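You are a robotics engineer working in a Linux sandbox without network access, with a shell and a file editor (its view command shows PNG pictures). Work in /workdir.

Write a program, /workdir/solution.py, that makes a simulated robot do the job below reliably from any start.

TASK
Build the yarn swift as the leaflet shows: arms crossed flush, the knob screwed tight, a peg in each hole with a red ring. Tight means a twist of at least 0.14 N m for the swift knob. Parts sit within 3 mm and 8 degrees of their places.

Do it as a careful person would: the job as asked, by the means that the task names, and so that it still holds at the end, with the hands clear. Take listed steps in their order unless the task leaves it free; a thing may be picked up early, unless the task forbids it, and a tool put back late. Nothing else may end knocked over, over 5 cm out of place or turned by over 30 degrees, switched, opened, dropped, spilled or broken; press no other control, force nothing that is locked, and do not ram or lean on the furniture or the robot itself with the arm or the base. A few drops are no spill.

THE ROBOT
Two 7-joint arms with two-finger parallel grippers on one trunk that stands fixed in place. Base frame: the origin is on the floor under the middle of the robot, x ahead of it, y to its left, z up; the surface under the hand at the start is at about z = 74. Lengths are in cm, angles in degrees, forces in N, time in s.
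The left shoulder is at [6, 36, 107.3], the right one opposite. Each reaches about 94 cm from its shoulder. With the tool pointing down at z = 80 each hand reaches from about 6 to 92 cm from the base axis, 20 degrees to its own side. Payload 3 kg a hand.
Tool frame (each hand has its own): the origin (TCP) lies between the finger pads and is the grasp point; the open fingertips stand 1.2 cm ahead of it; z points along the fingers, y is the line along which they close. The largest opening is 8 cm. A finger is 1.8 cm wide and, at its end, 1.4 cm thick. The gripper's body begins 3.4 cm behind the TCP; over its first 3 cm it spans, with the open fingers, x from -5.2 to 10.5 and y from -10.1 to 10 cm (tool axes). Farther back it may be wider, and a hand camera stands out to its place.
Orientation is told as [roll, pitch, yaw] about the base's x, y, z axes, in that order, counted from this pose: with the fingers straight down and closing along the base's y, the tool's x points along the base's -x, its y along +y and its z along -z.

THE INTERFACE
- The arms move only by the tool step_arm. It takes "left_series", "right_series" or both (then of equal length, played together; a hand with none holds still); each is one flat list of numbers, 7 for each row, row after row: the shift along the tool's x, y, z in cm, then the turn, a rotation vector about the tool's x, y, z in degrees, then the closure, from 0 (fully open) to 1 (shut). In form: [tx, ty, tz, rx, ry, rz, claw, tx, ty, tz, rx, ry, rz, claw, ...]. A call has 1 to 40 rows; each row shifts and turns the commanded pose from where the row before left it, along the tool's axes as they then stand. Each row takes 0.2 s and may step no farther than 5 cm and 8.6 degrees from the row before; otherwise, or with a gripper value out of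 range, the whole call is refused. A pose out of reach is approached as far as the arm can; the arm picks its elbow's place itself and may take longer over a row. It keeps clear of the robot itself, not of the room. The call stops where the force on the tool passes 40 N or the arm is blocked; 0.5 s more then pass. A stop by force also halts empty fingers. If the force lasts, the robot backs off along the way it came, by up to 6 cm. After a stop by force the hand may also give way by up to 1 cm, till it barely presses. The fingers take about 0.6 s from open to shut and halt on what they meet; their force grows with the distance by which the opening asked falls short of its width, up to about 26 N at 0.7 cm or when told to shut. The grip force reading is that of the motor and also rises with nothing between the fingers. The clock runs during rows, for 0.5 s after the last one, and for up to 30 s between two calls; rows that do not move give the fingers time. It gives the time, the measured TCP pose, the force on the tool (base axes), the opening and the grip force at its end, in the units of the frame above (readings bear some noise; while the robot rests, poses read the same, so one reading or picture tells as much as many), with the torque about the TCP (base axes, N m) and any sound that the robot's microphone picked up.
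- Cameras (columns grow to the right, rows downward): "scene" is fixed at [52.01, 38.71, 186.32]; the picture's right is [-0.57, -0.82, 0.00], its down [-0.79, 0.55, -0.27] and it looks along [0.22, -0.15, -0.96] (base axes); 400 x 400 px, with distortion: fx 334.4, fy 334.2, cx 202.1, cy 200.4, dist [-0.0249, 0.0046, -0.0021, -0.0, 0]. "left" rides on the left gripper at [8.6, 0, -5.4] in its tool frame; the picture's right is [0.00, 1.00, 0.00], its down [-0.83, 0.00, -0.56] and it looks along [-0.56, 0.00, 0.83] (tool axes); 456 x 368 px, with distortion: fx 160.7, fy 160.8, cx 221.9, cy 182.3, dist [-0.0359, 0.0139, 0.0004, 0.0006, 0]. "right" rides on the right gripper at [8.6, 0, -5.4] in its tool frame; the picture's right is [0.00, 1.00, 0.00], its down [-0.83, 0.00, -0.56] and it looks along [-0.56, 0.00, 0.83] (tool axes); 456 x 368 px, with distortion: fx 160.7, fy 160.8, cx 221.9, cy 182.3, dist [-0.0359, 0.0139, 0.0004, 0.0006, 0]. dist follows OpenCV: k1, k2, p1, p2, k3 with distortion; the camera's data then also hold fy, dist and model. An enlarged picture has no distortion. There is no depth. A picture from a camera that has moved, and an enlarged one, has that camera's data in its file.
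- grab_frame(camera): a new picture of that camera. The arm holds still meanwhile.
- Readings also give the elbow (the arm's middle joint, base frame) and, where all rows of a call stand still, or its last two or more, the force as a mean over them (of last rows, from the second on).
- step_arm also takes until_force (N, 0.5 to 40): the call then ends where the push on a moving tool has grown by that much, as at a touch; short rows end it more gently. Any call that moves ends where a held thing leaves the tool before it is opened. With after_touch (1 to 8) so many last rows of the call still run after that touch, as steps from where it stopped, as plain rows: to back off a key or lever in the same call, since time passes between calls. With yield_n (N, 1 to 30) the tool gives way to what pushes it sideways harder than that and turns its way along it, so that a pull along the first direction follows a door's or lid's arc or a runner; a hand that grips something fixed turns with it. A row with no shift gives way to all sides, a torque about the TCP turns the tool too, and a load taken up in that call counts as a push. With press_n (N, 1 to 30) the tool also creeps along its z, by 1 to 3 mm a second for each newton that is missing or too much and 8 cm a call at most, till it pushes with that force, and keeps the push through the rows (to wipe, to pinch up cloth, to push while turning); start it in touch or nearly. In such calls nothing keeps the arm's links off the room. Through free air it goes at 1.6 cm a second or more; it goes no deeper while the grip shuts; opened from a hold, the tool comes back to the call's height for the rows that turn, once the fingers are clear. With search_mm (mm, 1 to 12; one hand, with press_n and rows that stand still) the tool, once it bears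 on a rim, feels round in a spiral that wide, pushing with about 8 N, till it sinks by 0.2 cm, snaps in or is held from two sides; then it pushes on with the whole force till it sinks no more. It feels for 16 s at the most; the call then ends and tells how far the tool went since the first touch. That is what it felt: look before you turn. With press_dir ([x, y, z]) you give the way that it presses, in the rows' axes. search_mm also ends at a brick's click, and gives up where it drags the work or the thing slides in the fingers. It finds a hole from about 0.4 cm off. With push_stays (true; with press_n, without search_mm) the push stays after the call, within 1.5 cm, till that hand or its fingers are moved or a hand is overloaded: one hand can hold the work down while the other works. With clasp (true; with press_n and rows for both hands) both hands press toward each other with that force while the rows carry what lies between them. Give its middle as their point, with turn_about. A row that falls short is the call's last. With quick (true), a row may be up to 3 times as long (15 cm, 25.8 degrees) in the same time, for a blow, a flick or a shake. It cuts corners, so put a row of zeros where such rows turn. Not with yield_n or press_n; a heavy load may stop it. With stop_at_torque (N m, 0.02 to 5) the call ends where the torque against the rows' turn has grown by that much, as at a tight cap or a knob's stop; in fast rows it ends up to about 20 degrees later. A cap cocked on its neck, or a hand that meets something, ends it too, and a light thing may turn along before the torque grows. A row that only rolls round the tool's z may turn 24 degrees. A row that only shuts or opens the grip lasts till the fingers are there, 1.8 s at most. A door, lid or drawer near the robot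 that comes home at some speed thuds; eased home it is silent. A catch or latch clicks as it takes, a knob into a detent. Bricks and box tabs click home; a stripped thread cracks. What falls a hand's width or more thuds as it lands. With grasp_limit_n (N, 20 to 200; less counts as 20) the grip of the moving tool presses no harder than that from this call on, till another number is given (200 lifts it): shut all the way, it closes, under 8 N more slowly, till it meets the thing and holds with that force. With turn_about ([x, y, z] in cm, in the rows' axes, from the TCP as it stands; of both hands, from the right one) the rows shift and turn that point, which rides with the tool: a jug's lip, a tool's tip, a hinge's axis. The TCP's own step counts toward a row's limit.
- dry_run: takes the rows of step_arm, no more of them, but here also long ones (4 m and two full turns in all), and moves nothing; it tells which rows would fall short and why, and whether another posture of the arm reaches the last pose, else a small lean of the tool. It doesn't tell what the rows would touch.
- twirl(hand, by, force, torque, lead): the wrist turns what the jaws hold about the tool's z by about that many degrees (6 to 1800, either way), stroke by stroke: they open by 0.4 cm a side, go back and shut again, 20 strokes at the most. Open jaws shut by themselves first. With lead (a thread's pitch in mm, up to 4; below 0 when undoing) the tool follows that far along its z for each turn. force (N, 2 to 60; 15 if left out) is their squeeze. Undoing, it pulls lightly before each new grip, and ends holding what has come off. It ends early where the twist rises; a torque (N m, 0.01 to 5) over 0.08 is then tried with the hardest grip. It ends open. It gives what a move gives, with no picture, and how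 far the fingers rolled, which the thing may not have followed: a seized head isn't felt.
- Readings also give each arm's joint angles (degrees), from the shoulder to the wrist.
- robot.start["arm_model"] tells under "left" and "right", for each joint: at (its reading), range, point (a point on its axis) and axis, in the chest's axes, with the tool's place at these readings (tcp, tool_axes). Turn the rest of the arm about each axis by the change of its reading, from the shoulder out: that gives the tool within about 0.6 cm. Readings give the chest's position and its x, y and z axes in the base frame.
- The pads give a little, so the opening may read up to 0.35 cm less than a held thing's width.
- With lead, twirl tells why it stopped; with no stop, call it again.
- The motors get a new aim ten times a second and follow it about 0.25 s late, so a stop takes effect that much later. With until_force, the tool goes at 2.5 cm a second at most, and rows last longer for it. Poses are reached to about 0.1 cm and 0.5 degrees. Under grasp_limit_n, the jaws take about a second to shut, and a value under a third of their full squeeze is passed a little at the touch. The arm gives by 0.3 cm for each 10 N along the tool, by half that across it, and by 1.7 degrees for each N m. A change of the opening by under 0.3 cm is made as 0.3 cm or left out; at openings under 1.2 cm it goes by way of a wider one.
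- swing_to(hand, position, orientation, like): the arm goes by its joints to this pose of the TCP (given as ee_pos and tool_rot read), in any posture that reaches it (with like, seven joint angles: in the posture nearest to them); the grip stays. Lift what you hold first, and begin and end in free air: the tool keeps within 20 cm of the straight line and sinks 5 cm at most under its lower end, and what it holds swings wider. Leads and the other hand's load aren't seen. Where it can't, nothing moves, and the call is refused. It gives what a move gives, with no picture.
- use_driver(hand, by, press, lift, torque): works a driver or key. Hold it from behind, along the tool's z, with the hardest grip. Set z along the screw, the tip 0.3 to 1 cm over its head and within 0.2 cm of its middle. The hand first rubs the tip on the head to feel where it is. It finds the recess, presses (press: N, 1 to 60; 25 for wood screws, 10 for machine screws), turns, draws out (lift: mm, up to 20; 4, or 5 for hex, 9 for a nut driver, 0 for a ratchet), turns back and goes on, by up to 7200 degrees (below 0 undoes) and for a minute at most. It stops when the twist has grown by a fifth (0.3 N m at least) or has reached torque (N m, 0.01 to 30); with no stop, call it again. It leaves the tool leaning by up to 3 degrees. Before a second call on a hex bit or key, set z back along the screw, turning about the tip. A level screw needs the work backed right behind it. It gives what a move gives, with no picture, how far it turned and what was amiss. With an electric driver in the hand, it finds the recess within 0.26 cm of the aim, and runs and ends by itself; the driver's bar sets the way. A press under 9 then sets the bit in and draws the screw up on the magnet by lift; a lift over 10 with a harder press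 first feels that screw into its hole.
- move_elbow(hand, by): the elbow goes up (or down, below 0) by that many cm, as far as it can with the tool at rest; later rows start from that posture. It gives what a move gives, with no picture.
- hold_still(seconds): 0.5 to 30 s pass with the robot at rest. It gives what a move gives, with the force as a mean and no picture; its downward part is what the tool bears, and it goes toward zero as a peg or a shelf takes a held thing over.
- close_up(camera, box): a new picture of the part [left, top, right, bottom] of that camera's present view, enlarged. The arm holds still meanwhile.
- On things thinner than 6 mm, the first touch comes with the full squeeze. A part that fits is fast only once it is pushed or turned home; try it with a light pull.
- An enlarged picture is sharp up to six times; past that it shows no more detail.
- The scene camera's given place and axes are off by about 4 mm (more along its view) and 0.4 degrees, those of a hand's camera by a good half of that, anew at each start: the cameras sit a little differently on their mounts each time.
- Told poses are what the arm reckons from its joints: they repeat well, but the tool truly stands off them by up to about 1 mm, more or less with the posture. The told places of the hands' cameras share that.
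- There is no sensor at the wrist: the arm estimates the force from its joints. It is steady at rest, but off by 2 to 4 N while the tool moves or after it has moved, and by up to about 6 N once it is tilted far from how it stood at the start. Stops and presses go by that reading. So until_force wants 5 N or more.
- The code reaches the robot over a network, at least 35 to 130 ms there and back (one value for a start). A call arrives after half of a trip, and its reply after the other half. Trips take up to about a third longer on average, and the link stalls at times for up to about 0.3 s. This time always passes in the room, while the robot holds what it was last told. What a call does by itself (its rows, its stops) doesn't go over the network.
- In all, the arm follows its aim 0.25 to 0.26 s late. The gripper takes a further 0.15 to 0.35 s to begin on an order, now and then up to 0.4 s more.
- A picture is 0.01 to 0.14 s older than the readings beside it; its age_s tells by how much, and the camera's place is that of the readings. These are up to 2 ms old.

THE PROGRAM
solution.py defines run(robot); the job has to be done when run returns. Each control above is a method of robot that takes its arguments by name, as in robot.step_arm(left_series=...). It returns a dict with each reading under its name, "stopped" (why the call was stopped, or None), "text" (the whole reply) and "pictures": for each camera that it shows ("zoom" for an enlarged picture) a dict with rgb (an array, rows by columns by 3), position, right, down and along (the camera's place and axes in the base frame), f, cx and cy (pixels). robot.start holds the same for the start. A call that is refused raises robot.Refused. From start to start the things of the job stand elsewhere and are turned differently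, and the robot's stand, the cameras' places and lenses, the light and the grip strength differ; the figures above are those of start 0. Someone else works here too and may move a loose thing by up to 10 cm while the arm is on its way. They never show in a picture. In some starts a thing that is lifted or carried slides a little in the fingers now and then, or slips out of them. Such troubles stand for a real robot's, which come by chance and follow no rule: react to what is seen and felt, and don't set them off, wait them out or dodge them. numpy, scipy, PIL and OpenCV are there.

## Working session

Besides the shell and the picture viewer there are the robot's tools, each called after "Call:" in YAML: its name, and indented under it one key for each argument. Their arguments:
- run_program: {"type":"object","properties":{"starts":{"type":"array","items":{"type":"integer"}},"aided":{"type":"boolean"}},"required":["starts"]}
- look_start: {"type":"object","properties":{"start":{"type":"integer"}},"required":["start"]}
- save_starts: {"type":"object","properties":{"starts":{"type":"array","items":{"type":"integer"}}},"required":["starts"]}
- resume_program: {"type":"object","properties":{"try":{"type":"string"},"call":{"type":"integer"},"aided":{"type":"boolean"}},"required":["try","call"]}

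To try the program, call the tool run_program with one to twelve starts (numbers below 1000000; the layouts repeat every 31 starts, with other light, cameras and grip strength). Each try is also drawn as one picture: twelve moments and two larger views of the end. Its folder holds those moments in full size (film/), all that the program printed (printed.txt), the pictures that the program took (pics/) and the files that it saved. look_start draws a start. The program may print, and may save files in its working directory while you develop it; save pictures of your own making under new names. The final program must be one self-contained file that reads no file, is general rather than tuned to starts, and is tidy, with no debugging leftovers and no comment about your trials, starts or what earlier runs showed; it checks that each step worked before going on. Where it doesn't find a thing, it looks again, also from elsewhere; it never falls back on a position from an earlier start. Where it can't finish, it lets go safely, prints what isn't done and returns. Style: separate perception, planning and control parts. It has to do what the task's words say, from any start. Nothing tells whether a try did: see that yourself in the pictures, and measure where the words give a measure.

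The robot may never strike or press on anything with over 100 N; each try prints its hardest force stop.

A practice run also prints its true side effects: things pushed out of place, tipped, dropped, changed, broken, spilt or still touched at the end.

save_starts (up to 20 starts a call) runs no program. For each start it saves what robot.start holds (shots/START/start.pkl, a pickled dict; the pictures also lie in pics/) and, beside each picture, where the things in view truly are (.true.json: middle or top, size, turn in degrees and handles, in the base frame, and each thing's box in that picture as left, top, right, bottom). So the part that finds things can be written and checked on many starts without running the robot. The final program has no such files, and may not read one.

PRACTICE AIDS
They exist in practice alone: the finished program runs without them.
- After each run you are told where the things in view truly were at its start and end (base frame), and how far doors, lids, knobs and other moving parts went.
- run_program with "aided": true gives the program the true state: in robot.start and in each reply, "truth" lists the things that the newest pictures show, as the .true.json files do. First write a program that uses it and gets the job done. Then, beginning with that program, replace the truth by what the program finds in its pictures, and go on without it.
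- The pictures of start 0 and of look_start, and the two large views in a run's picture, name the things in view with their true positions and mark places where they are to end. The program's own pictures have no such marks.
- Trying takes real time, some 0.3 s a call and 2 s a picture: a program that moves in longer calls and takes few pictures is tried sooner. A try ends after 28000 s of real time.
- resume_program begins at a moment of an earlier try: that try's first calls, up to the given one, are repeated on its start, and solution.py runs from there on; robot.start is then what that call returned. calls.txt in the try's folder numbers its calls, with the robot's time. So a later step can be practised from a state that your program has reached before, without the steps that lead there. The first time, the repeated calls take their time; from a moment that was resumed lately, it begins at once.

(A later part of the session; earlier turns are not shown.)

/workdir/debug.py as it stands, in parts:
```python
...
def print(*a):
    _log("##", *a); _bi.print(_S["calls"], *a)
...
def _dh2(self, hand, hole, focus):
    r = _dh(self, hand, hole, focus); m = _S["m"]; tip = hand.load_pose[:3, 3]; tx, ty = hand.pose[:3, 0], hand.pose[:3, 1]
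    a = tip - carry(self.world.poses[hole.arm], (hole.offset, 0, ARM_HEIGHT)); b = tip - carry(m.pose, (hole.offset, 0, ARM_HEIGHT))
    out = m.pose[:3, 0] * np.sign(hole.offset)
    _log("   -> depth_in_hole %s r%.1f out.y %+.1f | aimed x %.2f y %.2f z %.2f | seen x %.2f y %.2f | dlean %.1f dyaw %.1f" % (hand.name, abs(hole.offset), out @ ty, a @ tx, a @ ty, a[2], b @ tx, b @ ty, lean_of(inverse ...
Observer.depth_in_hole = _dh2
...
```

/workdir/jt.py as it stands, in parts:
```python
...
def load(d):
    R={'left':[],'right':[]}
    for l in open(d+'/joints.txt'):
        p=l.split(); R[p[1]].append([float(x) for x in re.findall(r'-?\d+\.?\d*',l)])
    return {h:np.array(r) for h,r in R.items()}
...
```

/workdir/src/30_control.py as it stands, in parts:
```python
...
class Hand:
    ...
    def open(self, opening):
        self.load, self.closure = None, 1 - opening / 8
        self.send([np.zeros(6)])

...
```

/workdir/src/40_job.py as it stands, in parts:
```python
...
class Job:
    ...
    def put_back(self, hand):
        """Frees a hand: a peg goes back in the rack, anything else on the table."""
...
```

Call:
run_program:
  starts: [167,168,169,170,171,172,173,174,175,176,177,178]

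```text
start 167: the program ran to its end; ended at 1428 s after 831 calls; force stops 0; side effects: swift peg1 on the floor; picture: runs/042_start167/film.png
truly, at the start (base frame, cm): swift foot middle [75.5, -2.6, 78.2], turned 108.0 degrees; bearing ring middle [73.0, -24.3, 74.5], turned 24.0 degrees; lower swift arm middle [84.8, 18.2, 75.0], turned -157.0 degrees; upper swift arm middle [84.2, 47.0, 75.0], turned -37.0 degrees; skein peg middle [81.0, -21.0, 79.9], turned -90.0 degrees; skein peg middle [81.0, -26.0, 79.9], turned -90.0 degrees; skein peg middle [81.0, -31.0, 79.9], turned -90.0 degrees; skein peg middle [81.0, -36.0, 79.9], turned -90.0 degrees; swift knob middle [63.5, -26.5, 75.3], turned 134.0 degrees
truly, at the end (base frame, cm): swift foot middle [66.4, -2.9, 78.2], turned 30.0 degrees; lower swift arm middle [66.4, -2.9, 80.0], turned 97.0 degrees; upper swift arm middle [66.4, -2.9, 80.0], turned 7.0 degrees; skein peg middle [67.8, -14.9, 84.9], turned -108.0 degrees; skein peg middle [23.0, -19.6, 0.8], turned 67.0 degrees; skein peg middle [81.0, -31.0, 79.9], turned -90.0 degrees; skein peg middle [81.0, -36.0, 79.9], turned -90.0 degrees; swift knob middle [66.4, -2.9, 82.5], turned 150.0 degrees
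548 setback: no hand can get at the peg 4
570 setback: no hand can get at the peg 4
592 setback: no hand can get at the peg 4
613 setback: no hand can get at the peg 4
635 setback: no hand can get at the peg 4
657 setback: no hand can get at the peg 4
678 setback: no hand can get at the peg 4
700 setback: no hand can get at the peg 4
722 setback: no hand can get at the peg 4
744 setback: no hand can get at the peg 4
765 setback: no hand can get at the peg 4
786 setback: no hand can get at the peg 4
808 setback: no hand can get at the peg 4
830 setback: no hand can get at the peg 4
831 Not done: peg 1 isn't in a red hole; peg 2 isn't in a red hole; peg 4 isn't in a red hole

start 168: the program ran to its end; ended at 2956 s after 1994 calls; force stops 0; side effects: swift peg0 on the floor; swift peg1 on the floor; swift peg2 on the floor; picture: runs/042_start168/film.png
truly, at the start (base frame, cm): swift foot middle [83.9, 1.1, 78.2], turned 84.0 degrees; bearing ring middle [85.1, -34.3, 74.5], turned -138.0 degrees; lower swift arm middle [81.3, 25.8, 75.0], turned -45.0 degrees; upper swift arm middle [77.2, 53.8, 75.0], turned -18.0 degrees; skein peg middle [76.0, -11.0, 79.9], turned -90.0 degrees; skein peg middle [76.0, -16.0, 79.9], turned -90.0 degrees; skein peg middle [76.0, -21.0, 79.9], turned -90.0 degrees; skein peg middle [76.0, -26.0, 79.9], turned -90.0 degrees; swift knob middle [63.7, -7.3, 75.3], turned -17.0 degrees
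truly, at the end (base frame, cm): swift foot middle [61.9, 15.8, 78.2], turned 55.0 degrees; lower swift arm middle [61.8, 15.9, 80.0], turned 47.0 degrees; upper swift arm middle [61.8, 15.9, 80.0], turned 138.0 degrees; skein peg middle [45.4, 35.8, 0.8], turned 71.0 degrees; skein peg middle [30.8, -3.1, 0.8], turned -78.0 degrees; skein peg middle [49.7, -14.1, 0.8], turned 0.0 degrees; skein peg middle [76.0, -26.0, 79.9], turned -90.0 degrees; swift knob middle [61.9, 15.8, 82.5], turned 113.0 degrees
105 setback: the ring isn't where it was last seen
261 setback: the foot isn't where it was last seen
1148 not found: peg 3, peg 4
1148 setback: no hand can get at the peg 2
1423 not found: peg 3
1423 setback: no hand can get at the peg 2
1650 not found: peg 3
1650 setback: no hand can get at the peg 2
1799 setback: the right hand didn't get to its place (None)
1800 setback: the right hand didn't get to its place (None)
1849 setback: no hand can get at the peg 2
1871 setback: no hand can get at the peg 2
1891 setback: no hand can get at the peg 2
1911 setback: no hand can get at the peg 2
1931 setback: no hand can get at the peg 2
1951 setback: no hand can get at the peg 2
1972 setback: no hand can get at the peg 2
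1992 setback: no hand can get at the peg 2
1994 Not done: peg 1 isn't in a red hole; peg 2 isn't in a red hole; peg 3 isn't in a red hole; peg 4 isn't in a red hole

start 169: the program ran to its end; ended at 1107 s after 539 calls; force stops 0; side effects: swift knob on the floor; picture: runs/042_start169/film.png
truly, at the start (base frame, cm): swift foot middle [72.1, 6.2, 78.2], turned 171.0 degrees; bearing ring middle [84.2, -6.2, 74.5], turned 94.0 degrees; lower swift arm middle [79.3, 21.8, 75.0], turned 170.0 degrees; upper swift arm middle [92.8, 36.9, 75.0], turned -171.0 degrees; skein peg middle [81.0, -16.0, 79.9], turned -90.0 degrees; skein peg middle [81.0, -21.0, 79.9], turned -90.0 degrees; skein peg middle [81.0, -26.0, 79.9], turned -90.0 degrees; skein peg middle [81.0, -31.0, 79.9], turned -90.0 degrees; swift knob middle [72.1, -34.3, 75.3], turned 98.0 degrees
truly, at the end (base frame, cm): swift foot middle [66.1, -1.2, 78.2], turned 163.0 degrees; lower swift arm middle [66.1, -1.2, 80.0], turned 104.0 degrees; upper swift arm middle [66.1, -1.2, 80.0], turned -166.0 degrees; skein peg middle [81.0, -16.0, 79.9], turned -90.0 degrees; skein peg middle [81.0, -21.0, 79.9], turned -90.0 degrees; skein peg middle [81.0, -26.0, 79.9], turned -90.0 degrees; skein peg middle [81.0, -31.0, 79.9], turned -90.0 degrees
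238 setback: the knob isn't where it was last seen
281 setback: no hand can get at the knob
302 setback: no hand can get at the knob
324 setback: no hand can get at the knob
345 setback: no hand can get at the knob
366 setback: no hand can get at the knob
388 setback: no hand can get at the knob
409 setback: no hand can get at the knob
430 setback: no hand can get at the knob
451 setback: no hand can get at the knob
473 setback: no hand can get at the knob
494 setback: no hand can get at the knob
515 setback: no hand can get at the knob
537 setback: no hand can get at the knob
539 Not done: the knob isn't mounted; the knob isn't tight; peg 1 isn't in a red hole; peg 2 isn't in a red hole; peg 3 isn't in a red hole; peg 4 isn't in a red hole

start 170: the program ran to its end; ended at 995 s after 814 calls; force stops 0; side effects: none; picture: runs/042_start170/film.png
truly, at the start (base frame, cm): swift foot middle [82.2, 23.9, 78.2], turned 42.0 degrees; bearing ring middle [61.6, 8.5, 74.5], turned -84.0 degrees; lower swift arm middle [74.9, 45.8, 75.0], turned 22.0 degrees; upper swift arm middle [84.9, 65.2, 75.0], turned 2.0 degrees; skein peg middle [76.0, -1.0, 79.9], turned -90.0 degrees; skein peg middle [76.0, -6.0, 79.9], turned -90.0 degrees; skein peg middle [76.0, -11.0, 79.9], turned -90.0 degrees; skein peg middle [76.0, -16.0, 79.9], turned -90.0 degrees; swift knob middle [82.4, -1.6, 75.3], turned -44.0 degrees
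truly, at the end (base frame, cm): swift foot middle [62.6, 19.5, 78.2], turned -53.0 degrees; lower swift arm middle [62.6, 19.6, 80.0], turned 118.0 degrees; upper swift arm middle [62.6, 19.6, 80.0], turned -154.0 degrees; skein peg middle [68.2, 8.9, 84.9], turned -92.0 degrees; skein peg middle [73.4, 24.9, 84.9], turned -17.0 degrees; skein peg middle [51.8, 14.3, 84.9], turned 161.0 degrees; skein peg middle [57.1, 30.3, 84.9], turned 96.0 degrees; swift knob middle [62.6, 19.5, 82.5], turned -78.0 degrees
120 setback: the knob isn't where it was last seen
814 The swift is built.

start 171: the program ran to its end; ended at 843 s after 743 calls; force stops 0; side effects: none; picture: runs/042_start171/film.png
truly, at the start (base frame, cm): swift foot middle [66.4, 16.8, 78.2], turned 117.0 degrees; bearing ring middle [65.6, 1.0, 74.5], turned -74.0 degrees; lower swift arm middle [79.2, 32.9, 75.0], turned -3.0 degrees; upper swift arm middle [77.1, 48.5, 75.0], turned 33.0 degrees; skein peg middle [76.0, -16.0, 79.9], turned -90.0 degrees; skein peg middle [76.0, -21.0, 79.9], turned -90.0 degrees; skein peg middle [76.0, -26.0, 79.9], turned -90.0 degrees; skein peg middle [76.0, -31.0, 79.9], turned -90.0 degrees; swift knob middle [85.2, -0.9, 75.3], turned -79.0 degrees
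truly, at the end (base frame, cm): swift foot middle [66.4, 16.7, 78.2], turned 46.0 degrees; lower swift arm middle [66.3, 16.7, 80.0], turned -61.0 degrees; upper swift arm middle [66.3, 16.7, 80.0], turned 31.0 degrees; skein peg middle [60.4, 27.2, 84.9], turned 98.0 degrees; skein peg middle [76.7, 22.8, 84.9], turned -15.0 degrees; skein peg middle [56.0, 10.5, 84.9], turned 164.0 degrees; skein peg middle [72.2, 6.2, 84.9], turned -66.0 degrees; swift knob middle [66.4, 16.7, 82.5], turned -171.0 degrees
118 setback: the ring slipped out of the fingers
228 setback: the upper arm slipped out of the fingers
743 The swift is built.

start 172: the program ran to its end; ended at 848 s after 752 calls; force stops 0; side effects: none; picture: runs/042_start172/film.png
truly, at the start (base frame, cm): swift foot middle [74.5, 3.5, 78.2], turned -175.0 degrees; bearing ring middle [62.9, 16.7, 74.5], turned 116.0 degrees; lower swift arm middle [73.5, 30.7, 75.0], turned -9.0 degrees; upper swift arm middle [78.2, 46.5, 75.0], turned -170.0 degrees; skein peg middle [76.0, -16.0, 79.9], turned -90.0 degrees; skein peg middle [76.0, -21.0, 79.9], turned -90.0 degrees; skein peg middle [76.0, -26.0, 79.9], turned -90.0 degrees; skein peg middle [76.0, -31.0, 79.9], turned -90.0 degrees; swift knob middle [67.3, -13.9, 75.3], turned -19.0 degrees
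truly, at the end (base frame, cm): swift foot middle [63.4, 1.8, 78.2], turned 154.0 degrees; lower swift arm middle [63.5, 1.9, 80.0], turned 114.0 degrees; upper swift arm middle [63.5, 1.9, 80.0], turned 23.0 degrees; skein peg middle [58.6, 12.9, 84.9], turned 71.0 degrees; skein peg middle [74.6, 6.6, 84.9], turned -21.0 degrees; skein peg middle [52.4, -2.8, 84.9], turned -22.0 degrees; skein peg middle [68.4, -9.0, 84.9], turned -71.0 degrees; swift knob middle [63.4, 1.8, 82.5], turned -128.0 degrees
141 setback: the lower arm slipped out of the fingers
261 setback: no hand can take the knob
752 The swift is built.

start 173: the program ran to its end; ended at 667 s after 623 calls; force stops 0; side effects: none; picture: runs/042_start173/film.png
truly, at the start (base frame, cm): swift foot middle [75.8, 34.2, 78.2], turned -97.0 degrees; bearing ring middle [80.0, 11.0, 74.5], turned -115.0 degrees; lower swift arm middle [73.5, 49.1, 75.0], turned -3.0 degrees; upper swift arm middle [85.5, 62.2, 75.0], turned -178.0 degrees; skein peg middle [76.0, -1.0, 79.9], turned -90.0 degrees; skein peg middle [76.0, -6.0, 79.9], turned -90.0 degrees; skein peg middle [76.0, -11.0, 79.9], turned -90.0 degrees; skein peg middle [76.0, -16.0, 79.9], turned -90.0 degrees; swift knob middle [71.9, 6.4, 75.3], turned 168.0 degrees
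truly, at the end (base frame, cm): swift foot middle [61.0, 27.1, 78.2], turned -159.0 degrees; lower swift arm middle [60.9, 27.0, 80.0], turned 109.0 degrees; upper swift arm middle [60.9, 27.0, 80.0], turned 20.0 degrees; skein peg middle [72.2, 31.2, 84.9], turned -133.0 degrees; skein peg middle [64.8, 15.7, 84.9], turned -123.0 degrees; skein peg middle [57.0, 38.4, 84.9], turned 64.0 degrees; skein peg middle [49.6, 22.9, 84.9], turned 176.0 degrees; swift knob middle [61.0, 27.1, 82.5], turned 146.0 degrees
623 The swift is built.

start 174: the program ran to its end; ended at 1125 s after 890 calls; force stops 0; side effects: none; picture: runs/042_start174/film.png
truly, at the start (base frame, cm): swift foot middle [64.4, 16.3, 78.2], turned -3.0 degrees; bearing ring middle [58.6, 1.1, 74.5], turned 157.0 degrees; lower swift arm middle [75.2, 34.1, 75.0], turned -17.0 degrees; upper swift arm middle [73.0, 52.7, 75.0], turned -9.0 degrees; skein peg middle [76.0, -11.0, 79.9], turned -90.0 degrees; skein peg middle [76.0, -16.0, 79.9], turned -90.0 degrees; skein peg middle [76.0, -21.0, 79.9], turned -90.0 degrees; skein peg middle [76.0, -26.0, 79.9], turned -90.0 degrees; swift knob middle [68.2, -13.7, 75.3], turned -22.0 degrees
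truly, at the end (base frame, cm): swift foot middle [64.1, 21.1, 78.2], turned -82.0 degrees; lower swift arm middle [64.1, 21.2, 80.0], turned 101.0 degrees; upper swift arm middle [64.2, 21.2, 80.0], turned -170.0 degrees; skein peg middle [54.4, 5.3, 74.7], turned 101.0 degrees; skein peg middle [76.1, 40.3, 74.8], turned -132.0 degrees; skein peg middle [74.4, -18.9, 76.6], turned -76.0 degrees; skein peg middle [65.8, -4.7, 74.8], turned 117.0 degrees; swift knob middle [64.1, 21.1, 82.5], turned 89.0 degrees
589 setback: the peg 1 isn't where it was last seen
857 setback: the right hand has no clear way
860 setback: the right hand has no clear way
863 setback: the right hand has no clear way
866 setback: the right hand has no clear way
869 setback: the right hand has no clear way
872 setback: the right hand has no clear way
875 setback: the right hand has no clear way
878 setback: the right hand has no clear way
881 setback: the right hand has no clear way
885 setback: the right hand has no clear way
890 Not done: peg 1 isn't in a red hole; peg 2 isn't in a red hole; peg 3 isn't in a red hole; peg 4 isn't in a red hole

start 175: the program ran to its end; ended at 2742 s after 1876 calls; force stops 0; side effects: swift peg0 on the floor; swift peg1 on the floor; picture: runs/042_start175/film.png
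truly, at the start (base frame, cm): swift foot middle [78.5, 8.1, 78.2], turned -2.0 degrees; bearing ring middle [66.7, -34.0, 74.5], turned -55.0 degrees; lower swift arm middle [73.7, 26.8, 75.0], turned 7.0 degrees; upper swift arm middle [77.0, 48.4, 75.0], turned -14.0 degrees; skein peg middle [76.0, -21.0, 79.9], turned -90.0 degrees; skein peg middle [76.0, -26.0, 79.9], turned -90.0 degrees; skein peg middle [76.0, -31.0, 79.9], turned -90.0 degrees; skein peg middle [76.0, -36.0, 79.9], turned -90.0 degrees; swift knob middle [64.5, -1.8, 75.3], turned 121.0 degrees
truly, at the end (base frame, cm): swift foot middle [60.9, 9.1, 78.2], turned -72.0 degrees; lower swift arm middle [60.9, 9.1, 80.0], turned 86.0 degrees; upper swift arm middle [60.9, 9.1, 80.0], turned 177.0 degrees; skein peg middle [22.2, -18.0, 0.8], turned 6.0 degrees; skein peg middle [45.7, -15.1, 0.8], turned 66.0 degrees; skein peg middle [76.0, -31.0, 79.9], turned -90.0 degrees; skein peg middle [76.0, -36.1, 79.9], turned -134.0 degrees; swift knob middle [60.9, 9.1, 82.5], turned -129.0 degrees
205 setback: the upper arm slipped out of the fingers
1002 not found: peg 3, peg 4
1047 setback: the right hand has no clear way
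1051 setback: the right hand has no clear way
1371 not found: peg 4
1371 setback: no hand can get at the peg 3
1592 not found: peg 4
1592 setback: no hand can get at the peg 3
1734 setback: no hand can get at the peg 3
1754 setback: no hand can get at the peg 3
1774 setback: no hand can get at the peg 3
1794 setback: no hand can get at the peg 3
1814 setback: no hand can get at the peg 3
1834 setback: no hand can get at the peg 3
1854 setback: no hand can get at the peg 3
1874 setback: no hand can get at the peg 3
1876 Not done: peg 1 isn't in a red hole; peg 2 isn't in a red hole; peg 3 isn't in a red hole; peg 4 isn't in a red hole

start 176: the program ran to its end; ended at 701 s after 465 calls; force stops 0; side effects: none; picture: runs/042_start176/film.png
truly, at the start (base frame, cm): swift foot middle [73.6, 18.6, 78.2], turned 38.0 degrees; bearing ring middle [82.7, -3.5, 74.5], turned 115.0 degrees; lower swift arm middle [78.9, 37.1, 75.0], turned 1.0 degrees; upper swift arm middle [83.4, 50.2, 75.0], turned 12.0 degrees; skein peg middle [76.0, -11.0, 79.9], turned -90.0 degrees; skein peg middle [76.0, -16.0, 79.9], turned -90.0 degrees; skein peg middle [76.0, -21.0, 79.9], turned -90.0 degrees; skein peg middle [76.0, -26.0, 79.9], turned -90.0 degrees; swift knob middle [69.1, -32.8, 75.3], turned 125.0 degrees
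truly, at the end (base frame, cm): swift foot middle [61.0, 4.8, 78.2], turned 21.0 degrees; lower swift arm middle [61.0, 4.8, 80.0], turned -77.0 degrees; upper swift arm middle [61.0, 4.8, 80.0], turned 13.0 degrees; skein peg middle [76.0, -11.0, 79.9], turned -90.0 degrees; skein peg middle [76.0, -16.0, 79.9], turned -90.0 degrees; skein peg middle [76.0, -21.0, 79.9], turned -90.0 degrees; skein peg middle [76.0, -26.0, 79.9], turned -90.0 degrees; swift knob middle [61.0, 4.8, 83.1], turned 148.0 degrees
256 setback: the knob isn't where it was last seen
271 setback: the foot isn't where it was last seen
286 setback: the foot isn't where it was last seen
302 setback: the foot isn't where it was last seen
318 setback: the foot isn't where it was last seen
334 setback: the foot isn't where it was last seen
350 setback: the foot isn't where it was last seen
366 setback: the foot isn't where it was last seen
382 setback: the foot isn't where it was last seen
398 setback: the foot isn't where it was last seen
414 setback: the foot isn't where it was last seen
430 setback: the foot isn't where it was last seen
447 setback: the foot isn't where it was last seen
463 setback: the foot isn't where it was last seen
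465 Not done: the knob isn't mounted; the knob isn't tight; peg 1 isn't in a red hole; peg 2 isn't in a red hole; peg 3 isn't in a red hole; peg 4 isn't in a red hole

start 177: the program ran to its end; ended at 2145 s after 1541 calls; force stops 0; side effects: none; picture: runs/042_start177/film.png
truly, at the start (base frame, cm): swift foot middle [65.6, 1.2, 78.2], turned 172.0 degrees; bearing ring middle [90.3, -11.1, 74.5], turned 175.0 degrees; lower swift arm middle [74.8, 24.8, 75.0], turned 33.0 degrees; upper swift arm middle [81.9, 53.0, 75.0], turned 173.0 degrees; skein peg middle [76.0, -11.0, 79.9], turned -90.0 degrees; skein peg middle [76.0, -16.0, 79.9], turned -90.0 degrees; skein peg middle [76.0, -21.0, 79.9], turned -90.0 degrees; skein peg middle [76.0, -26.0, 79.9], turned -90.0 degrees; swift knob middle [79.7, -1.4, 75.3], turned 159.0 degrees
truly, at the end (base frame, cm): swift foot middle [62.5, 16.5, 78.2], turned 137.0 degrees; lower swift arm middle [62.4, 16.6, 80.0], turned 36.0 degrees; upper swift arm middle [62.4, 16.6, 80.0], turned -53.0 degrees; skein peg middle [52.6, 9.5, 84.9], turned 64.0 degrees; skein peg middle [72.1, 23.6, 84.9], turned -9.0 degrees; skein peg middle [55.1, 26.1, 84.9], turned 171.0 degrees; skein peg middle [69.6, 7.0, 84.9], turned 113.0 degrees; swift knob middle [62.5, 16.5, 82.5], turned -74.0 degrees
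661 setback: the peg 4 isn't where it was last seen
1104 setback: the peg 2 isn't where it was last seen
1541 The swift is built.

start 178: the program ran to its end; ended at 1116 s after 852 calls; force stops 1, the hardest at 40 N; side effects: none; picture: runs/042_start178/film.png
truly, at the start (base frame, cm): swift foot middle [74.3, 12.0, 78.2], turned 145.0 degrees; bearing ring middle [74.6, -2.3, 74.5], turned -180.0 degrees; lower swift arm middle [83.5, 29.7, 75.0], turned 7.0 degrees; upper swift arm middle [80.7, 52.1, 75.0], turned -18.0 degrees; skein peg middle [81.0, -11.0, 79.9], turned -90.0 degrees; skein peg middle [81.0, -16.0, 79.9], turned -90.0 degrees; skein peg middle [81.0, -21.0, 79.9], turned -90.0 degrees; skein peg middle [81.0, -26.0, 79.9], turned -90.0 degrees; swift knob middle [64.0, -13.8, 75.3], turned -45.0 degrees
truly, at the end (base frame, cm): swift foot middle [65.8, 9.9, 78.2], turned 94.0 degrees; lower swift arm middle [65.8, 9.8, 80.0], turned -50.0 degrees; upper swift arm middle [65.8, 9.8, 80.0], turned 40.0 degrees; skein peg middle [81.0, -11.0, 79.9], turned -90.0 degrees; skein peg middle [73.7, 17.7, 85.5], turned 27.0 degrees; skein peg middle [81.0, -21.0, 79.9], turned -90.0 degrees; skein peg middle [81.7, -25.0, 76.6], turned 93.0 degrees; swift knob middle [65.8, 9.9, 82.5], turned 86.0 degrees
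96 setback: moved: ring
204 setback: the upper arm slipped out of the fingers
583 setback: the peg 1 isn't where it was last seen
716 setback: the left hand didn't get to its place (stopped in row 5 (left hand): the force on the tool passed its limit at 40 N (the readings are from after the stop); the commanded pose is now the measured one)
801 setback: the right hand didn't get to its place (None)
806 setback: the right hand didn't get to its place (None)
811 setback: the right hand didn't get to its place (None)
816 setback: the right hand didn't get to its place (None)
821 setback: the right hand didn't get to its place (None)
826 setback: the right hand didn't get to its place (None)
831 setback: the right hand didn't get to its place (None)
836 setback: the right hand didn't get to its place (None)
841 setback: the right hand didn't get to its place (None)
847 setback: the right hand didn't get to its place (None)
852 Not done: peg 1 isn't in a red hole; peg 2 isn't in a red hole; peg 4 isn't in a red hole
```

```bash
cd /workdir && cat > lg.sh <<'EOF'
#!/bin/bash
# lg.sh RUNDIR FROM TO [width] : log lines between calls
awk -F'[][]' -v a=$2 -v b=$3 '{split($2,x," "); if (x[1]+0>=a && x[1]+0<=b) print}' runs/$1*/log.txt | grep -v "advance\|put_back.*None" | sed -E 's/^\[ *([0-9]+) +[0-9.]+\] */\1 /; s/  +/ /g; s/\[ /[/g' | cut -c1-${4:-150}
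EOF
chmod +x lg.sh; for s in 167 168 174 175 177 178; do echo "== $s"; grep -h "SOUND\|STOP\| slide \|depth_in" runs/042_start$s/log.txt | sed -E 's/^\[ *([0-9]+) +[0-9.]+\] */\1 /; s/-> depth_in_hole//; s/Slide\(arm=//; s/shift=array\(//' | cut -c1-130 | head -14; done
```

```text
== 167
184 STOP stopped in row 10 (left hand): the force on the tool changed by as muc [62.2, -3.86, 81.6] [1.3, 0.6, -0.3]
218 STOP stopped in row 6 (right hand): the force on the tool changed by as muc [66.13, -3.0, 84.41] [-2.0, -1.0, 1.2]
416  right r12.0 out.y -1.0 | aimed x -0.06 y -0.02 z -0.51 | seen x -0.02 y -0.01 | dlean 0.0 dyaw 0.2 0.51
422 slide 'lower arm', [0., 0., 0.]), angle=np.int64(75))
478 SOUND heard: thud, thud
480  right r12.0 out.y -1.0 | aimed x -0.03 y 0.04 z -0.42 | seen x -0.05 y -0.03 | dlean 0.1 dyaw 0.3 0.40
== 168
156 STOP stopped in row 5 (right hand): the force on the tool changed by as muc [61.2, 15.99, 82.45] [-1.0, 0.8, 0.0]
226 STOP stopped in row 11 (left hand): the force on the tool changed by as muc [64.52, 17.51, 81.04] [1.0, -0.4, -2.8]
228 STOP stopped in row 3 (left hand): the force on the tool changed by as much [64.62, 17.47, 81.02] [0.2, -2.3, -2.4]
230 STOP stopped in row 3 (left hand): the force on the tool changed by as much [64.6, 17.5, 81.02] [0.6, -1.0, -2.4]
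232 STOP stopped in row 3 (left hand): the force on the tool changed by as much [64.62, 17.49, 81.02] [1.1, -0.7, -1.0]
246 STOP stopped in row 9 (left hand): the force on the tool changed by as much [64.69, 17.43, 81.69] [1.2, -1.3, -2.3]
248 STOP stopped in row 3 (left hand): the force on the tool changed by as much [64.66, 17.4, 81.04] [1.0, -0.6, -1.3]
250 STOP stopped in row 3 (left hand): the force on the tool changed by as much [64.66, 17.4, 81.04] [0.6, -0.6, -1.7]
252 STOP stopped in row 3 (left hand): the force on the tool changed by as much [64.66, 17.4, 81.04] [0.6, 0.5, -1.6]
324 STOP stopped in row 10 (left hand): the force on the tool changed by as muc [64.76, 17.44, 81.4] [-1.1, -1.0, -1.0]
582  right r12.0 out.y -1.0 | aimed x -0.01 y -0.03 z -0.37 | seen x -0.02 y -0.06 | dlean 0.0 dyaw -0.0 0.36
588 slide 'lower arm', [0., 0., 0.]), angle=np.int64(-45))
650  right r12.0 out.y -1.0 | aimed x 0.03 y -0.02 z -0.41 | seen x 0.05 y -0.02 | dlean 1.0 dyaw -0.2 0.20
669  right r12.0 out.y -1.0 | aimed x -0.08 y 0.03 z -0.45 | seen x 0.02 y 0.02 | dlean 0.1 dyaw 0.4 0.50
== 174
123 STOP stopped in row 5 (left hand): the force on the tool changed by as much [64.4, 16.11, 83.86] [1.3, 0.6, -0.5]
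159 STOP stopped in row 9 (left hand): the force on the tool changed by as much [67.83, 17.77, 81.57] [0.1, -0.7, -0.8]
379  right r12.0 out.y -1.0 | aimed x -0.07 y -0.01 z -0.45 | seen x -0.07 y -0.02 | dlean 0.0 dyaw 0.0 0.46
385 slide 'lower arm', [0., 0., 0.]), angle=np.int64(75))
447  right r12.0 out.y -1.0 | aimed x -0.07 y -0.03 z -0.37 | seen x -0.08 y -0.04 | dlean 0.1 dyaw -0.1 0.35
453 slide 'lower arm', [0., 0., 0.]), angle=np.int64(90))
515  right r12.0 out.y -1.0 | aimed x 0.04 y 0.02 z -0.49 | seen x 0.01 y 0.04 | dlean 0.1 dyaw -0.0 0.49
521 slide 'lower arm', [0., 0., 0.]), angle=np.int64(105))
583  right r12.0 out.y -1.0 | aimed x 0.04 y 0.01 z -0.42 | seen x -0.04 y 0.01 | dlean 0.0 dyaw -0.5 0.43
585 SOUND heard: thud
586 SOUND heard: thud
677 slide 'upper arm', [0., 5., 0.]), angle=0)
887 STOP stopped in row 9 (right hand): the force on the tool changed by as muc [76.82, -18.19, 77.33] [-0.5, -0.1, 0.5]
== 175
205 STOP stopped in row 6 (left hand): the held thing left the tool; the comman [73.43, 49.3, 77.88] [0.1, 1.9, -0.6]
261 STOP stopped in row 11 (left hand): the force on the tool changed by as muc [57.41, 7.93, 81.39] [-1.0, -0.5, 0.5]
510  right r12.0 out.y -1.0 | aimed x -0.02 y -0.03 z -0.38 | seen x -0.06 y -0.05 | dlean 0.1 dyaw -0.0 0.35
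516 slide 'lower arm', [0., 0., 0.]), angle=np.int64(60))
577  right r12.0 out.y -1.0 | aimed x 0.03 y 0.01 z -0.37 | seen x -0.00 y -0.02 | dlean 0.0 dyaw -0.1 0.36
583 slide 'lower arm', [0., 0., 0.]), angle=np.int64(105))
647  right r12.0 out.y -1.0 | aimed x 0.00 y -0.03 z -0.50 | seen x 0.01 y -0.02 | dlean 0.1 dyaw 0.1 0.49
653 slide 'lower arm', [0., 0., 0.]), angle=np.int64(90))
671 SOUND heard: thud, thud, thud, thud
1002 slide 'lower arm', [0., 0., 0.]), angle=np.int64(-30))
== 177
245 STOP stopped in row 4 (right hand): the force on the tool changed by as muc [61.19, 3.96, 82.87] [-1.6, 0.3, -0.9]
282 STOP stopped in row 5 (left hand): the force on the tool changed by as much [61.18, 4.06, 82.69] [0.6, -0.2, -1.7]
318 STOP stopped in row 9 (left hand): the force on the tool changed by as much [57.32, 3.0, 81.6] [-1.7, -0.4, -2.6]
356 STOP stopped in row 6 (right hand): the force on the tool changed by as muc [61.2, 4.03, 84.36] [-0.1, 1.7, -1.1]
547  right r12.0 out.y -1.0 | aimed x -0.02 y -0.01 z -0.46 | seen x 0.01 y 0.02 | dlean 1.6 dyaw 0.2 0.17
566  right r12.0 out.y -1.0 | aimed x -0.07 y 0.06 z -0.45 | seen x 0.04 y 0.06 | dlean 0.1 dyaw 0.4 0.43
609  right r12.0 out.y -1.0 | aimed x 0.07 y -0.03 z -0.50 | seen x -0.03 y -0.03 | dlean 0.0 dyaw -0.4 0.49
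655  right r12.0 out.y +1.0 | aimed x -0.02 y 0.06 z -0.51 | seen x -0.04 y 0.05 | dlean 0.0 dyaw -0.0 0.51
834 SOUND heard: thud
1156 slide 'lower arm', [0., 9., 0.]), angle=-30)
1320  right r12.0 out.y -1.0 | aimed x 0.01 y -0.04 z -0.44 | seen x 0.01 y -0.02 | dlean 0.1 dyaw -0.1 0.45
1326 slide 'lower arm', [0., 0., 0.]), angle=np.int64(-60))
1388  right r12.0 out.y -1.0 | aimed x 0.04 y 0.02 z -0.43 | seen x 0.03 y 0.01 | dlean 0.0 dyaw -0.2 0.43
1394 slide 'lower arm', [0., 0., 0.]), angle=np.int64(-90))
== 178
179 STOP stopped in row 5 (left hand): the force on the tool changed by as much [65.81, 10.01, 82.55] [-1.0, -0.3, -3.1]
204 STOP stopped in row 4 (left hand): the held thing left the tool; the comman [77.1, 53.36, 81.68] [-2.1, -0.4, -2.3]
444 slide 'lower arm', [0., 0., 0.]), angle=np.int64(-30))
506  right r12.0 out.y -1.0 | aimed x -0.07 y -0.04 z -0.42 | seen x -0.03 y 0.00 | dlean 0.0 dyaw 0.2 0.41
512 slide 'lower arm', [0., 0., 0.]), angle=np.int64(75))
577  right r12.0 out.y -1.0 | aimed x -0.04 y -0.04 z -0.42 | seen x -0.01 y -0.02 | dlean 0.3 dyaw -0.2 0.36
580 SOUND heard: thud
716 STOP stopped in row 5 (left hand): the force on the tool passed its limit a [76.27, 14.52, 86.47] [-2.3, 0.9, 5.4]
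735 slide 'lower arm', [0., 0., 0.]), angle=np.int64(15))
755 slide 'lower arm', [0., 0., 0.]), angle=np.int64(15))
```

```bash
cd /workdir && ./lg.sh 042_start167 416 490; echo; ./lg.sh 042_start174 570 590; echo; ./lg.sh 042_start178 570 584
```

```text
416 f043 r upper arm sup 0.94 n662 [66.43 -2.98 78.96] y-65.3 l0.3 d [0.01 -0.01 -0.01] [-0.04 -0.01 0.23]
416 -> depth_in_hole right r12.0 out.y -1.0 | aimed x -0.06 y -0.02 z -0.51 | seen x -0.02 y -0.01 | dlean 0.0 dyaw 0.2 0.51
422 f044 r peg 3 sup 0.99 n412 [71.45 -13.91 79.5 ] y24.4 l0.5 d [0.04 -0.01 0.04] [0.05 -0.45 0. ]
422 handle peg 4
422 slide Slide(arm='lower arm', shift=array([0., 0., 0.]), angle=np.int64(75))
422 reach_for lower arm
428 f045 r lower arm sup 0.94 n671 [66.39 -3.05 79.04] y-155.6 l0.0 d [0.21 0.14 0.04] [0. 0. -0.13]
428 -> read_rings [-0.83 1.26 -0.21]
435 f046 r lower arm sup 0.95 n480 [66.38 -3.05 79.02] y-155.6 l0.0 d [0. 0. -0.02] [0. 0. 0.02]
437 -> reach_for right open 4.4 cost 1.7 tool [57.29, -7.25, 80.52] [0.1, -0.2, 24.3]
443 f047 r lower arm sup 0.95 n689 [66.49 -3.06 79. ] y-83.3 l0.0 d [0.09 0.25 -0.02] [0. 0. -2.83]
443 handle peg 4
443 reach_for peg 4
449 f048 r peg 4 sup 0.87 n492 [81.04 -21.03 74.47] y0.0 l0.0 d [-0.05 0.24 -0.03] [0. 0. 0.]
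457 f049 r peg 4 sup 0.90 n375 [81.06 -21.03 74.43] y0.0 l0.0 d [0.02 -0. -0.04] [0. 0. 0.]
459 -> reach_for right open 3.4 cost 3.2 tool [81.06, -21.07, 82.69] [0.0, -0.1, 26.3]
460 -> close width 1.30
461 plant right:peg 4
467 f050 r held peg 4 sup 0.91 n340 [67.94 -15.04 84.02] y6.8 l0.3 d [0.05 -0.02 0.09] [0.02 -0.09 0. ]
468 f051 r lower arm sup 0.93 n1001 [66.48 -3.03 79.01] y-83.3 l0.1 d [-0.03 0. 0.01] [-0.06 -0.01 -0.01]
474 f052 r held peg 4 sup 0.90 n340 [67.85 -14.99 81.71] y6.8 l0.4 d [-0.04 0.01 0.06] [-0. -0.05 0. ]
475 f053 r lower arm sup 0.96 n800 [66.48 -3.04 79.03] y-83.3 l0.0 d [0.01 -0.01 0.02] [0.04 -0.04 -0. ]
478 SOUND heard: thud, thud
480 f054 r lower arm sup 0.98 n703 [66.4 -2.97 79.02] y-83.1 l0.1 d [-0.07 -0.07 -0.02] [0.08 -0.03 0.26]
480 -> depth_in_hole right r12.0 out.y -1.0 | aimed x -0.03 y 0.04 z -0.42 | seen x -0.05 y -0.03 | dlean 0.1 dyaw 0.3 0.40
486 f055 r peg 4 sup 0.90 n376 [67.86 -14.88 79.51] y6.7 l0.2 d [0. 0.1 -0.03] [0.06 -0.24 0. ]
486 look_around

570 f068 r held peg 1 sup 0.90 n340 [70.13 5.76 84.1 ] y29.3 l0.3 d [-0.04 0.03 0.09] [0.06 -0.07 0. ]
571 f069 r lower arm sup 0.95 n891 [64.19 16.38 79.03] y-240.4 l0.3 d [0.16 0.09 0.04] [0.53 0.12 0.42]
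577 f070 r held peg 1 sup 0.94 n338 [70.14 5.93 81.61] y29.3 l0.3 d [0.02 0. -0.09] [0.07 0.11 0. ]
578 f071 r lower arm sup 0.97 n753 [64.19 16.37 79.01] y-240.4 l0.3 d [-0.01 0. -0.02] [-0. 0.02 -0. ]
583 f072 r lower arm sup 0.98 n685 [64.21 16.39 79.01] y-241.0 l0.3 d [0.01 -0.03 0.01] [-0. -0.01 -0.55]
583 -> depth_in_hole right r12.0 out.y -1.0 | aimed x 0.04 y 0.01 z -0.42 | seen x -0.04 y 0.01 | dlean 0.0 dyaw -0.5 0.43
585 SOUND heard: thud
586 SOUND heard: thud
589 f073 r peg 1 sup 0.22 n420 [69.46 6.56 79.62] y29.2 l1.4 d [-0.26 0.89 0.09] [1.32 -0.32 0.01]
589 ## setback: the peg 1 isn't where it was last seen
589 look_around

571 f064 r held peg 1 sup 0.94 n352 [70.45 -1.11 81.61] y22.9 l0.6 d [-0.02 -0.03 0.03] [-0.14 0.13 0. ]
572 f065 r lower arm sup 0.97 n783 [65.69 9.94 79. ] y-66.8 l0.2 d [-0.01 -0.04 0.02] [-0.03 0. 0.04]
577 f066 r lower arm sup 0.97 n684 [65.75 9.95 79. ] y-67.0 l0.2 d [0.02 0.06 0. ] [-0.04 0.29 -0.21]
577 -> depth_in_hole right r12.0 out.y -1.0 | aimed x -0.04 y -0.04 z -0.42 | seen x -0.01 y -0.02 | dlean 0.3 dyaw -0.2 0.36
580 SOUND heard: thud
583 f067 r peg 1 sup 0.24 n374 [70.63 -0.88 79.4 ] y23.0 l1.7 d [0.27 0.14 -0.11] [-1.53 -0.79 -0.01]
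583 ## setback: the peg 1 isn't where it was last seen
583 look_around
584 -> square_up left
```

```bash
cd /workdir && cat m.py | head -20; cd runs/042_start167 && python3 ../../m.py 2 800 f044.jpg f047.jpg f051.jpg f053.jpg f054.jpg f055.jpg
```

```text
import sys,cv2,numpy as np,glob
# usage: m.py cols width files...
cols,w=int(sys.argv[1]),int(sys.argv[2])
ims=[cv2.imread(f) for p in sys.argv[3:] for f in sorted(glob.glob(p))]
ims=[cv2.resize(i,(w,int(i.shape[0]*w/i.shape[1])),interpolation=cv2.INTER_AREA) for i in ims]
h=max(i.shape[0] for i in ims); ims=[cv2.copyMakeBorder(i,0,h-i.shape[0],0,0,0) for i in ims]
while len(ims)%cols: ims.append(np.zeros_like(ims[0]))
cv2.imwrite('/tmp/m1.png',np.vstack([np.hstack(ims[r:r+cols]) for r in range(0,len(ims),cols)]))
```

View /tmp/m1.png

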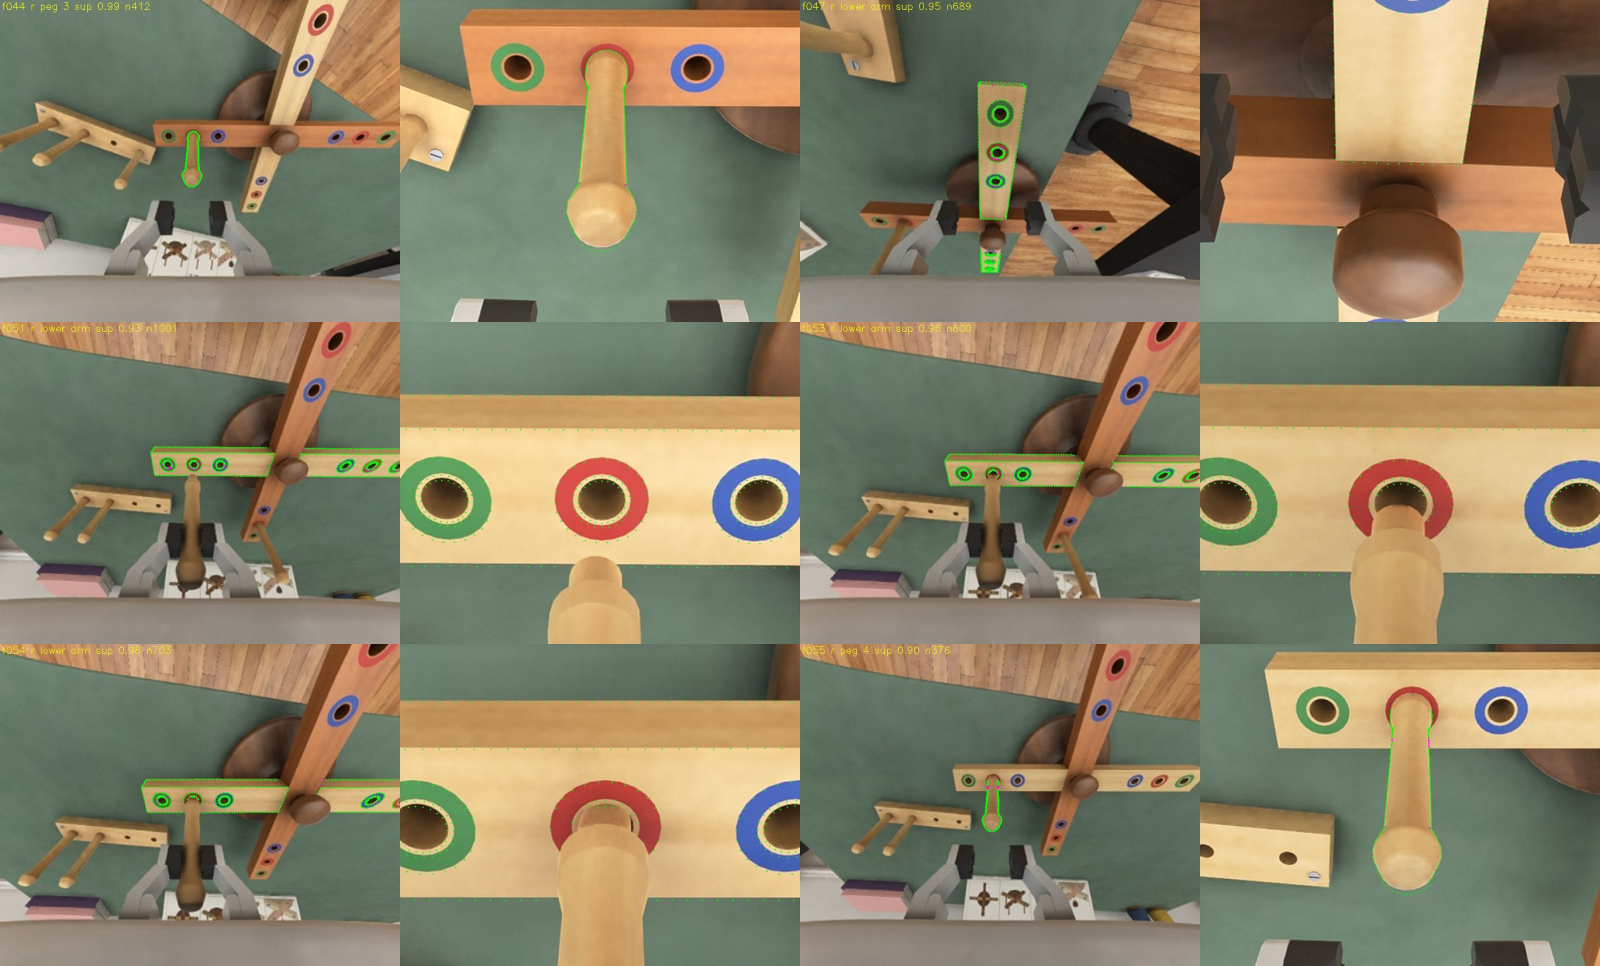

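```bash
cd /workdir && for d in runs/0[012][0-9]_*; do if [ -f $d/printed.txt ]; then echo "$(basename $d): $(grep -v '^truly' $d/printed.txt | tail -1 | cut -c1-70) | $(grep -c 'left its hole\|peg.*where it was' $d/printed.txt)"; fi; done | awk 'NR>14' | cut -c1-110 | head -70
```

```text
012_start93:  | 0
012_start94:  | 0
012_start95:  | 0
012_start96:  | 0
012_start97:  | 0
012_start98:  | 0
012_start99:  | 0
013_start105:  | 0
013_start106:  | 0
013_start107:  | 0
013_start108:  | 0
013_start109:  | 0
013_start110:  | 0
013_start111:  | 0
013_start112:  | 0
013_start113:  | 0
013_start114:  | 0
014_start115:  | 0
014_start116:  | 0
014_start117:  | 0
014_start118:  | 0
014_start119:  | 0
014_start120:  | 0
014_start121:  | 0
014_start122:  | 0
014_start123:  | 0
015_start3:  | 0
015_start34:  | 0
016_start3: 30 180 90 {'stopped': None, 'text': 'right hand would fall short: row  | 0
017_start3: right grip 5 4.99 0.1 [-0.3, -1.8, 0.2] None | 0
018_start2: [ 794  914.9] end | 0
019_start2: [ 283  323.9] end | 0
020_start2: [ 569  626.8] end | 0
021_start124: [ 626  673.4] end | 0
021_start127: [ 968 1055.7] end | 0
021_start129: [ 312  351.8] end | 0
021_start131: [ 821  918.9] end | 0
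021_start132: [ 380  452.5] end | 0
021_start133: [ 744  901.0] end | 0
021_start134: [ 602  696.4] end | 0
021_start136: [ 650  694.8] end | 0
021_start137: [ 699  754.0] end | 0
021_start138: [ 858  905.1] end | 0
021_start141: [ 579  618.2] end | 0
021_start142: [ 950  978.6] end | 0
022_start142: [65.94, 15.92, 89.38] [0.0, -1.6, 0.7] | 0
023_start142: 527.8 [1.6, -1.7, 0.8] | 0
024_start133: IndexError: list index out of range | 0
025_start133: 12 -12.1 0.24 12.8 30.9 {'foot': -107.0, 'arm': 70.0, 'knob': 90.0} | 0
026_start133:   0.03] | 0
027_start2:  | 2
028_start2:  | 0
029_start1: 678 The swift is built. | 0
029_start11: 844 The swift is built. | 0
029_start2: 1213 Not done: peg 2 isn't in a red hole; peg 3 isn't in a red hole; p | 1
029_start4: 1766 Not done: peg 1 isn't in a red hole; peg 2 isn't in a red hole; p | 1
```

```bash
cd /workdir && sed -n 474,482p runs/042_start167/calls.txt; grep -E "^(47[3-9]|48[0-3]) " runs/042_start167/joints.txt | cut -c1-70; ls runs/042_start167/state4*; python3 -c "
import json,glob
f=sorted(glob.glob('shots/*/pics/*scene.true.json'))[0]
for t in json.load(open(f))[:20] if isinstance(json.load(open(f)),list) else [json.load(open(f))]: print(str(t)[:420])" | head -12
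```

```text
474 539.5 s close_up
475 539.8 s close_up
476 540.8 s step_arm
477 542.2 s step_arm
478 543.3 s hold_still
479 543.4 s grab_frame
480 543.5 s close_up
481 545.1 s step_arm
482 546.1 s step_arm
476 right [67.81, -14.95, 89.44] [-0.4, -0.1, 6.8] [12.4, 30.2, 7.2, 1
477 right [67.83, -14.93, 88.8] [-0.1, -0.3, 6.8] [12.2, 30.8, 7.3, 10
481 right [67.86, -14.88, 87.86] [0.0, -0.3, 6.8] [12.3, 31.7, 7.2, 10
482 right [67.86, -14.88, 87.86] [0.0, -0.3, 6.8] [12.3, 31.7, 7.2, 10
483 right [67.88, -14.82, 93.95] [0.0, -0.3, 6.8] [12.0, 26.3, 7.8, 10
runs/042_start167/state422.z
runs/042_start167/state443.z
runs/042_start167/state461.z
runs/042_start167/state486.z
{'time_s': 0.0, 'things': [{'name': 'swift foot', 'centre': [84.1, 28.0, 78.2], 'size': [16.0, 16.0, 8.4], 'yaw': 170.0, 'tilt': 0, 'foot_top_z': [74.0, 82.4], 'box': [151, 173, 197, 218]}, {'name': 'bearing ring', 'centre': [69.9, -0.6, 74.5], 'size': [3.0, 3.0, 1.0], 'yaw': -138.0, 'tilt': 0, 'foot_top_z': [74.0, 75.0], 'box': [259, 179, 268, 187]}, {'name': 'lower swift arm', 'centre': [77.0, 47.2, 75.0], 'size': 
```

```bash
cd /workdir && for d in runs/021_*; do echo "$(basename $d): $(grep -c 'plant' $d/printed.txt) plants; $(grep -ci 'spin\|slide' $d/printed.txt) slides; $(grep -i 'setback\|not done\|built' $d/printed.txt | cut -c14-70 | tr '\n' ';' | cut -c1-200)"; done; grep -n "def plant" -A42 src_v1/40_job.py | cut -c1-130
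```

```text
021_start124: 4 plants; 0 slides; built.;
021_start127: 4 plants; 0 slides; eg can be brought to a hole;eg can be brought to a hole;eg can be brought to a hole;eg can be brought to a hole;eg can be brought to a hole;eg can be brought to a hole; 4 isn't in a red hole;
021_start129: 0 plants; 2 slides; lower arm doesn't go on the spindle;lower arm doesn't go on the spindle;lower arm slipped out of the fingers;and can take the lower arm;and can take the lower arm;and can take the lower arm; lower arm
021_start131: 4 plants; 0 slides; lower arm isn't where it was last seen;peg 2 slipped out of the fingers;eg can be brought to a hole;eg can be brought to a hole;eg can be brought to a hole;eg can be brought to a hole; 2 isn't in a re
021_start132: 0 plants; 0 slides; knob slipped out of the fingers;and can take the knob;and can take the knob;and can take the knob;and can take the knob;and can take the knob; knob isn't mounted; the knob isn't tight; peg 1 isn't in;
021_start133: 0 plants; 0 slides; d: lower arm;knob doesn't get tight;upper arm can't be made out in the fingers;foot isn't where it was last seen;foot isn't where it was last seen;foot isn't where it was last seen; upper arm isn't mo
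021_start134: 4 plants; 0 slides; built.;
021_start136: 4 plants; 0 slides; built.;
021_start137: 3 plants; 0 slides; eg can be brought to a hole;eg can be brought to a hole;eg can be brought to a hole;eg can be brought to a hole;eg can be brought to a hole;eg can be brought to a hole; 3 isn't in a red hole;
021_start138: 4 plants; 0 slides; lower arm slipped out of the fingers;upper arm slipped out of the fingers;eg can be brought to a hole;eg can be brought to a hole;eg can be brought to a hole;eg can be brought to a hole; 4 isn't in a 
021_start141: 4 plants; 0 slides; built.;
021_start142: 4 plants; 0 slides; eg can be brought to a hole;eg can be brought to a hole;eg can be brought to a hole;eg can be brought to a hole;eg can be brought to a hole;eg can be brought to a hole; 4 isn't in a red hole;
373:    def plant(self, hand):
374-        """Stands the held peg in a hole with a red ring."""
375-        name, world = hand.load, self.world
376-        _, hole, seat = self.planner.best_hole(name, hand.name, hand.grip)
377-        if seat is None:
378-            raise Setback("no empty hole is in reach")
379-        focus = [np.add(box(1.7, 1.7, 0.5, ARM_HEIGHT), (hole.offset, 0, 0))]
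380-        for _ in range(4):
381-            self.travel(hand, shifted(seat, (TENON + 3) * UP) @ hand.grip)
382-            wide = self.look(hand)
383-            self.observer.measure_load(hand, wide)
384-            self.observer.locate(hand, wide, hole.arm, (0.5, 0.5, 0.2, 1, 1, 3), focus)
385-            seat = frame(world.hole(hole.arm, hole.offset).position, seat[:3, :3])
386-            hand.settle(shifted(seat, (TENON + 0.3) * UP) @ hand.grip, hand.held[:3, 3])
387-            hand.probe(shifted(seat, 0.7 * UP) @ hand.grip, step=0.15)
388-            if self.observer.depth_in_hole(hand, hole, focus) > 0.5:
389-                hand.probe(shifted(seat, 0.05 * UP) @ hand.grip, step=0.2)
390-                world.poses[name] = seat
391-                pose = self.observer.locate(hand, self.release(hand), name, (0.5, 0.5, 0.8, 3, 3, 0),
392-                                            [box(0.9, 0.9, TENON, PEG_LENGTH)])
393-                if pose[2, 3] > seat[2, 3] + 0.25:
394-                    raise Setback("the peg isn't down in its hole")
395-                world.mount(name, pose)
396-                return
397-            hand.rise(2)
398-        raise Setback("the peg doesn't go into its hole")
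399-
400-
401-def run(robot):
402-    Job(robot).run()
```

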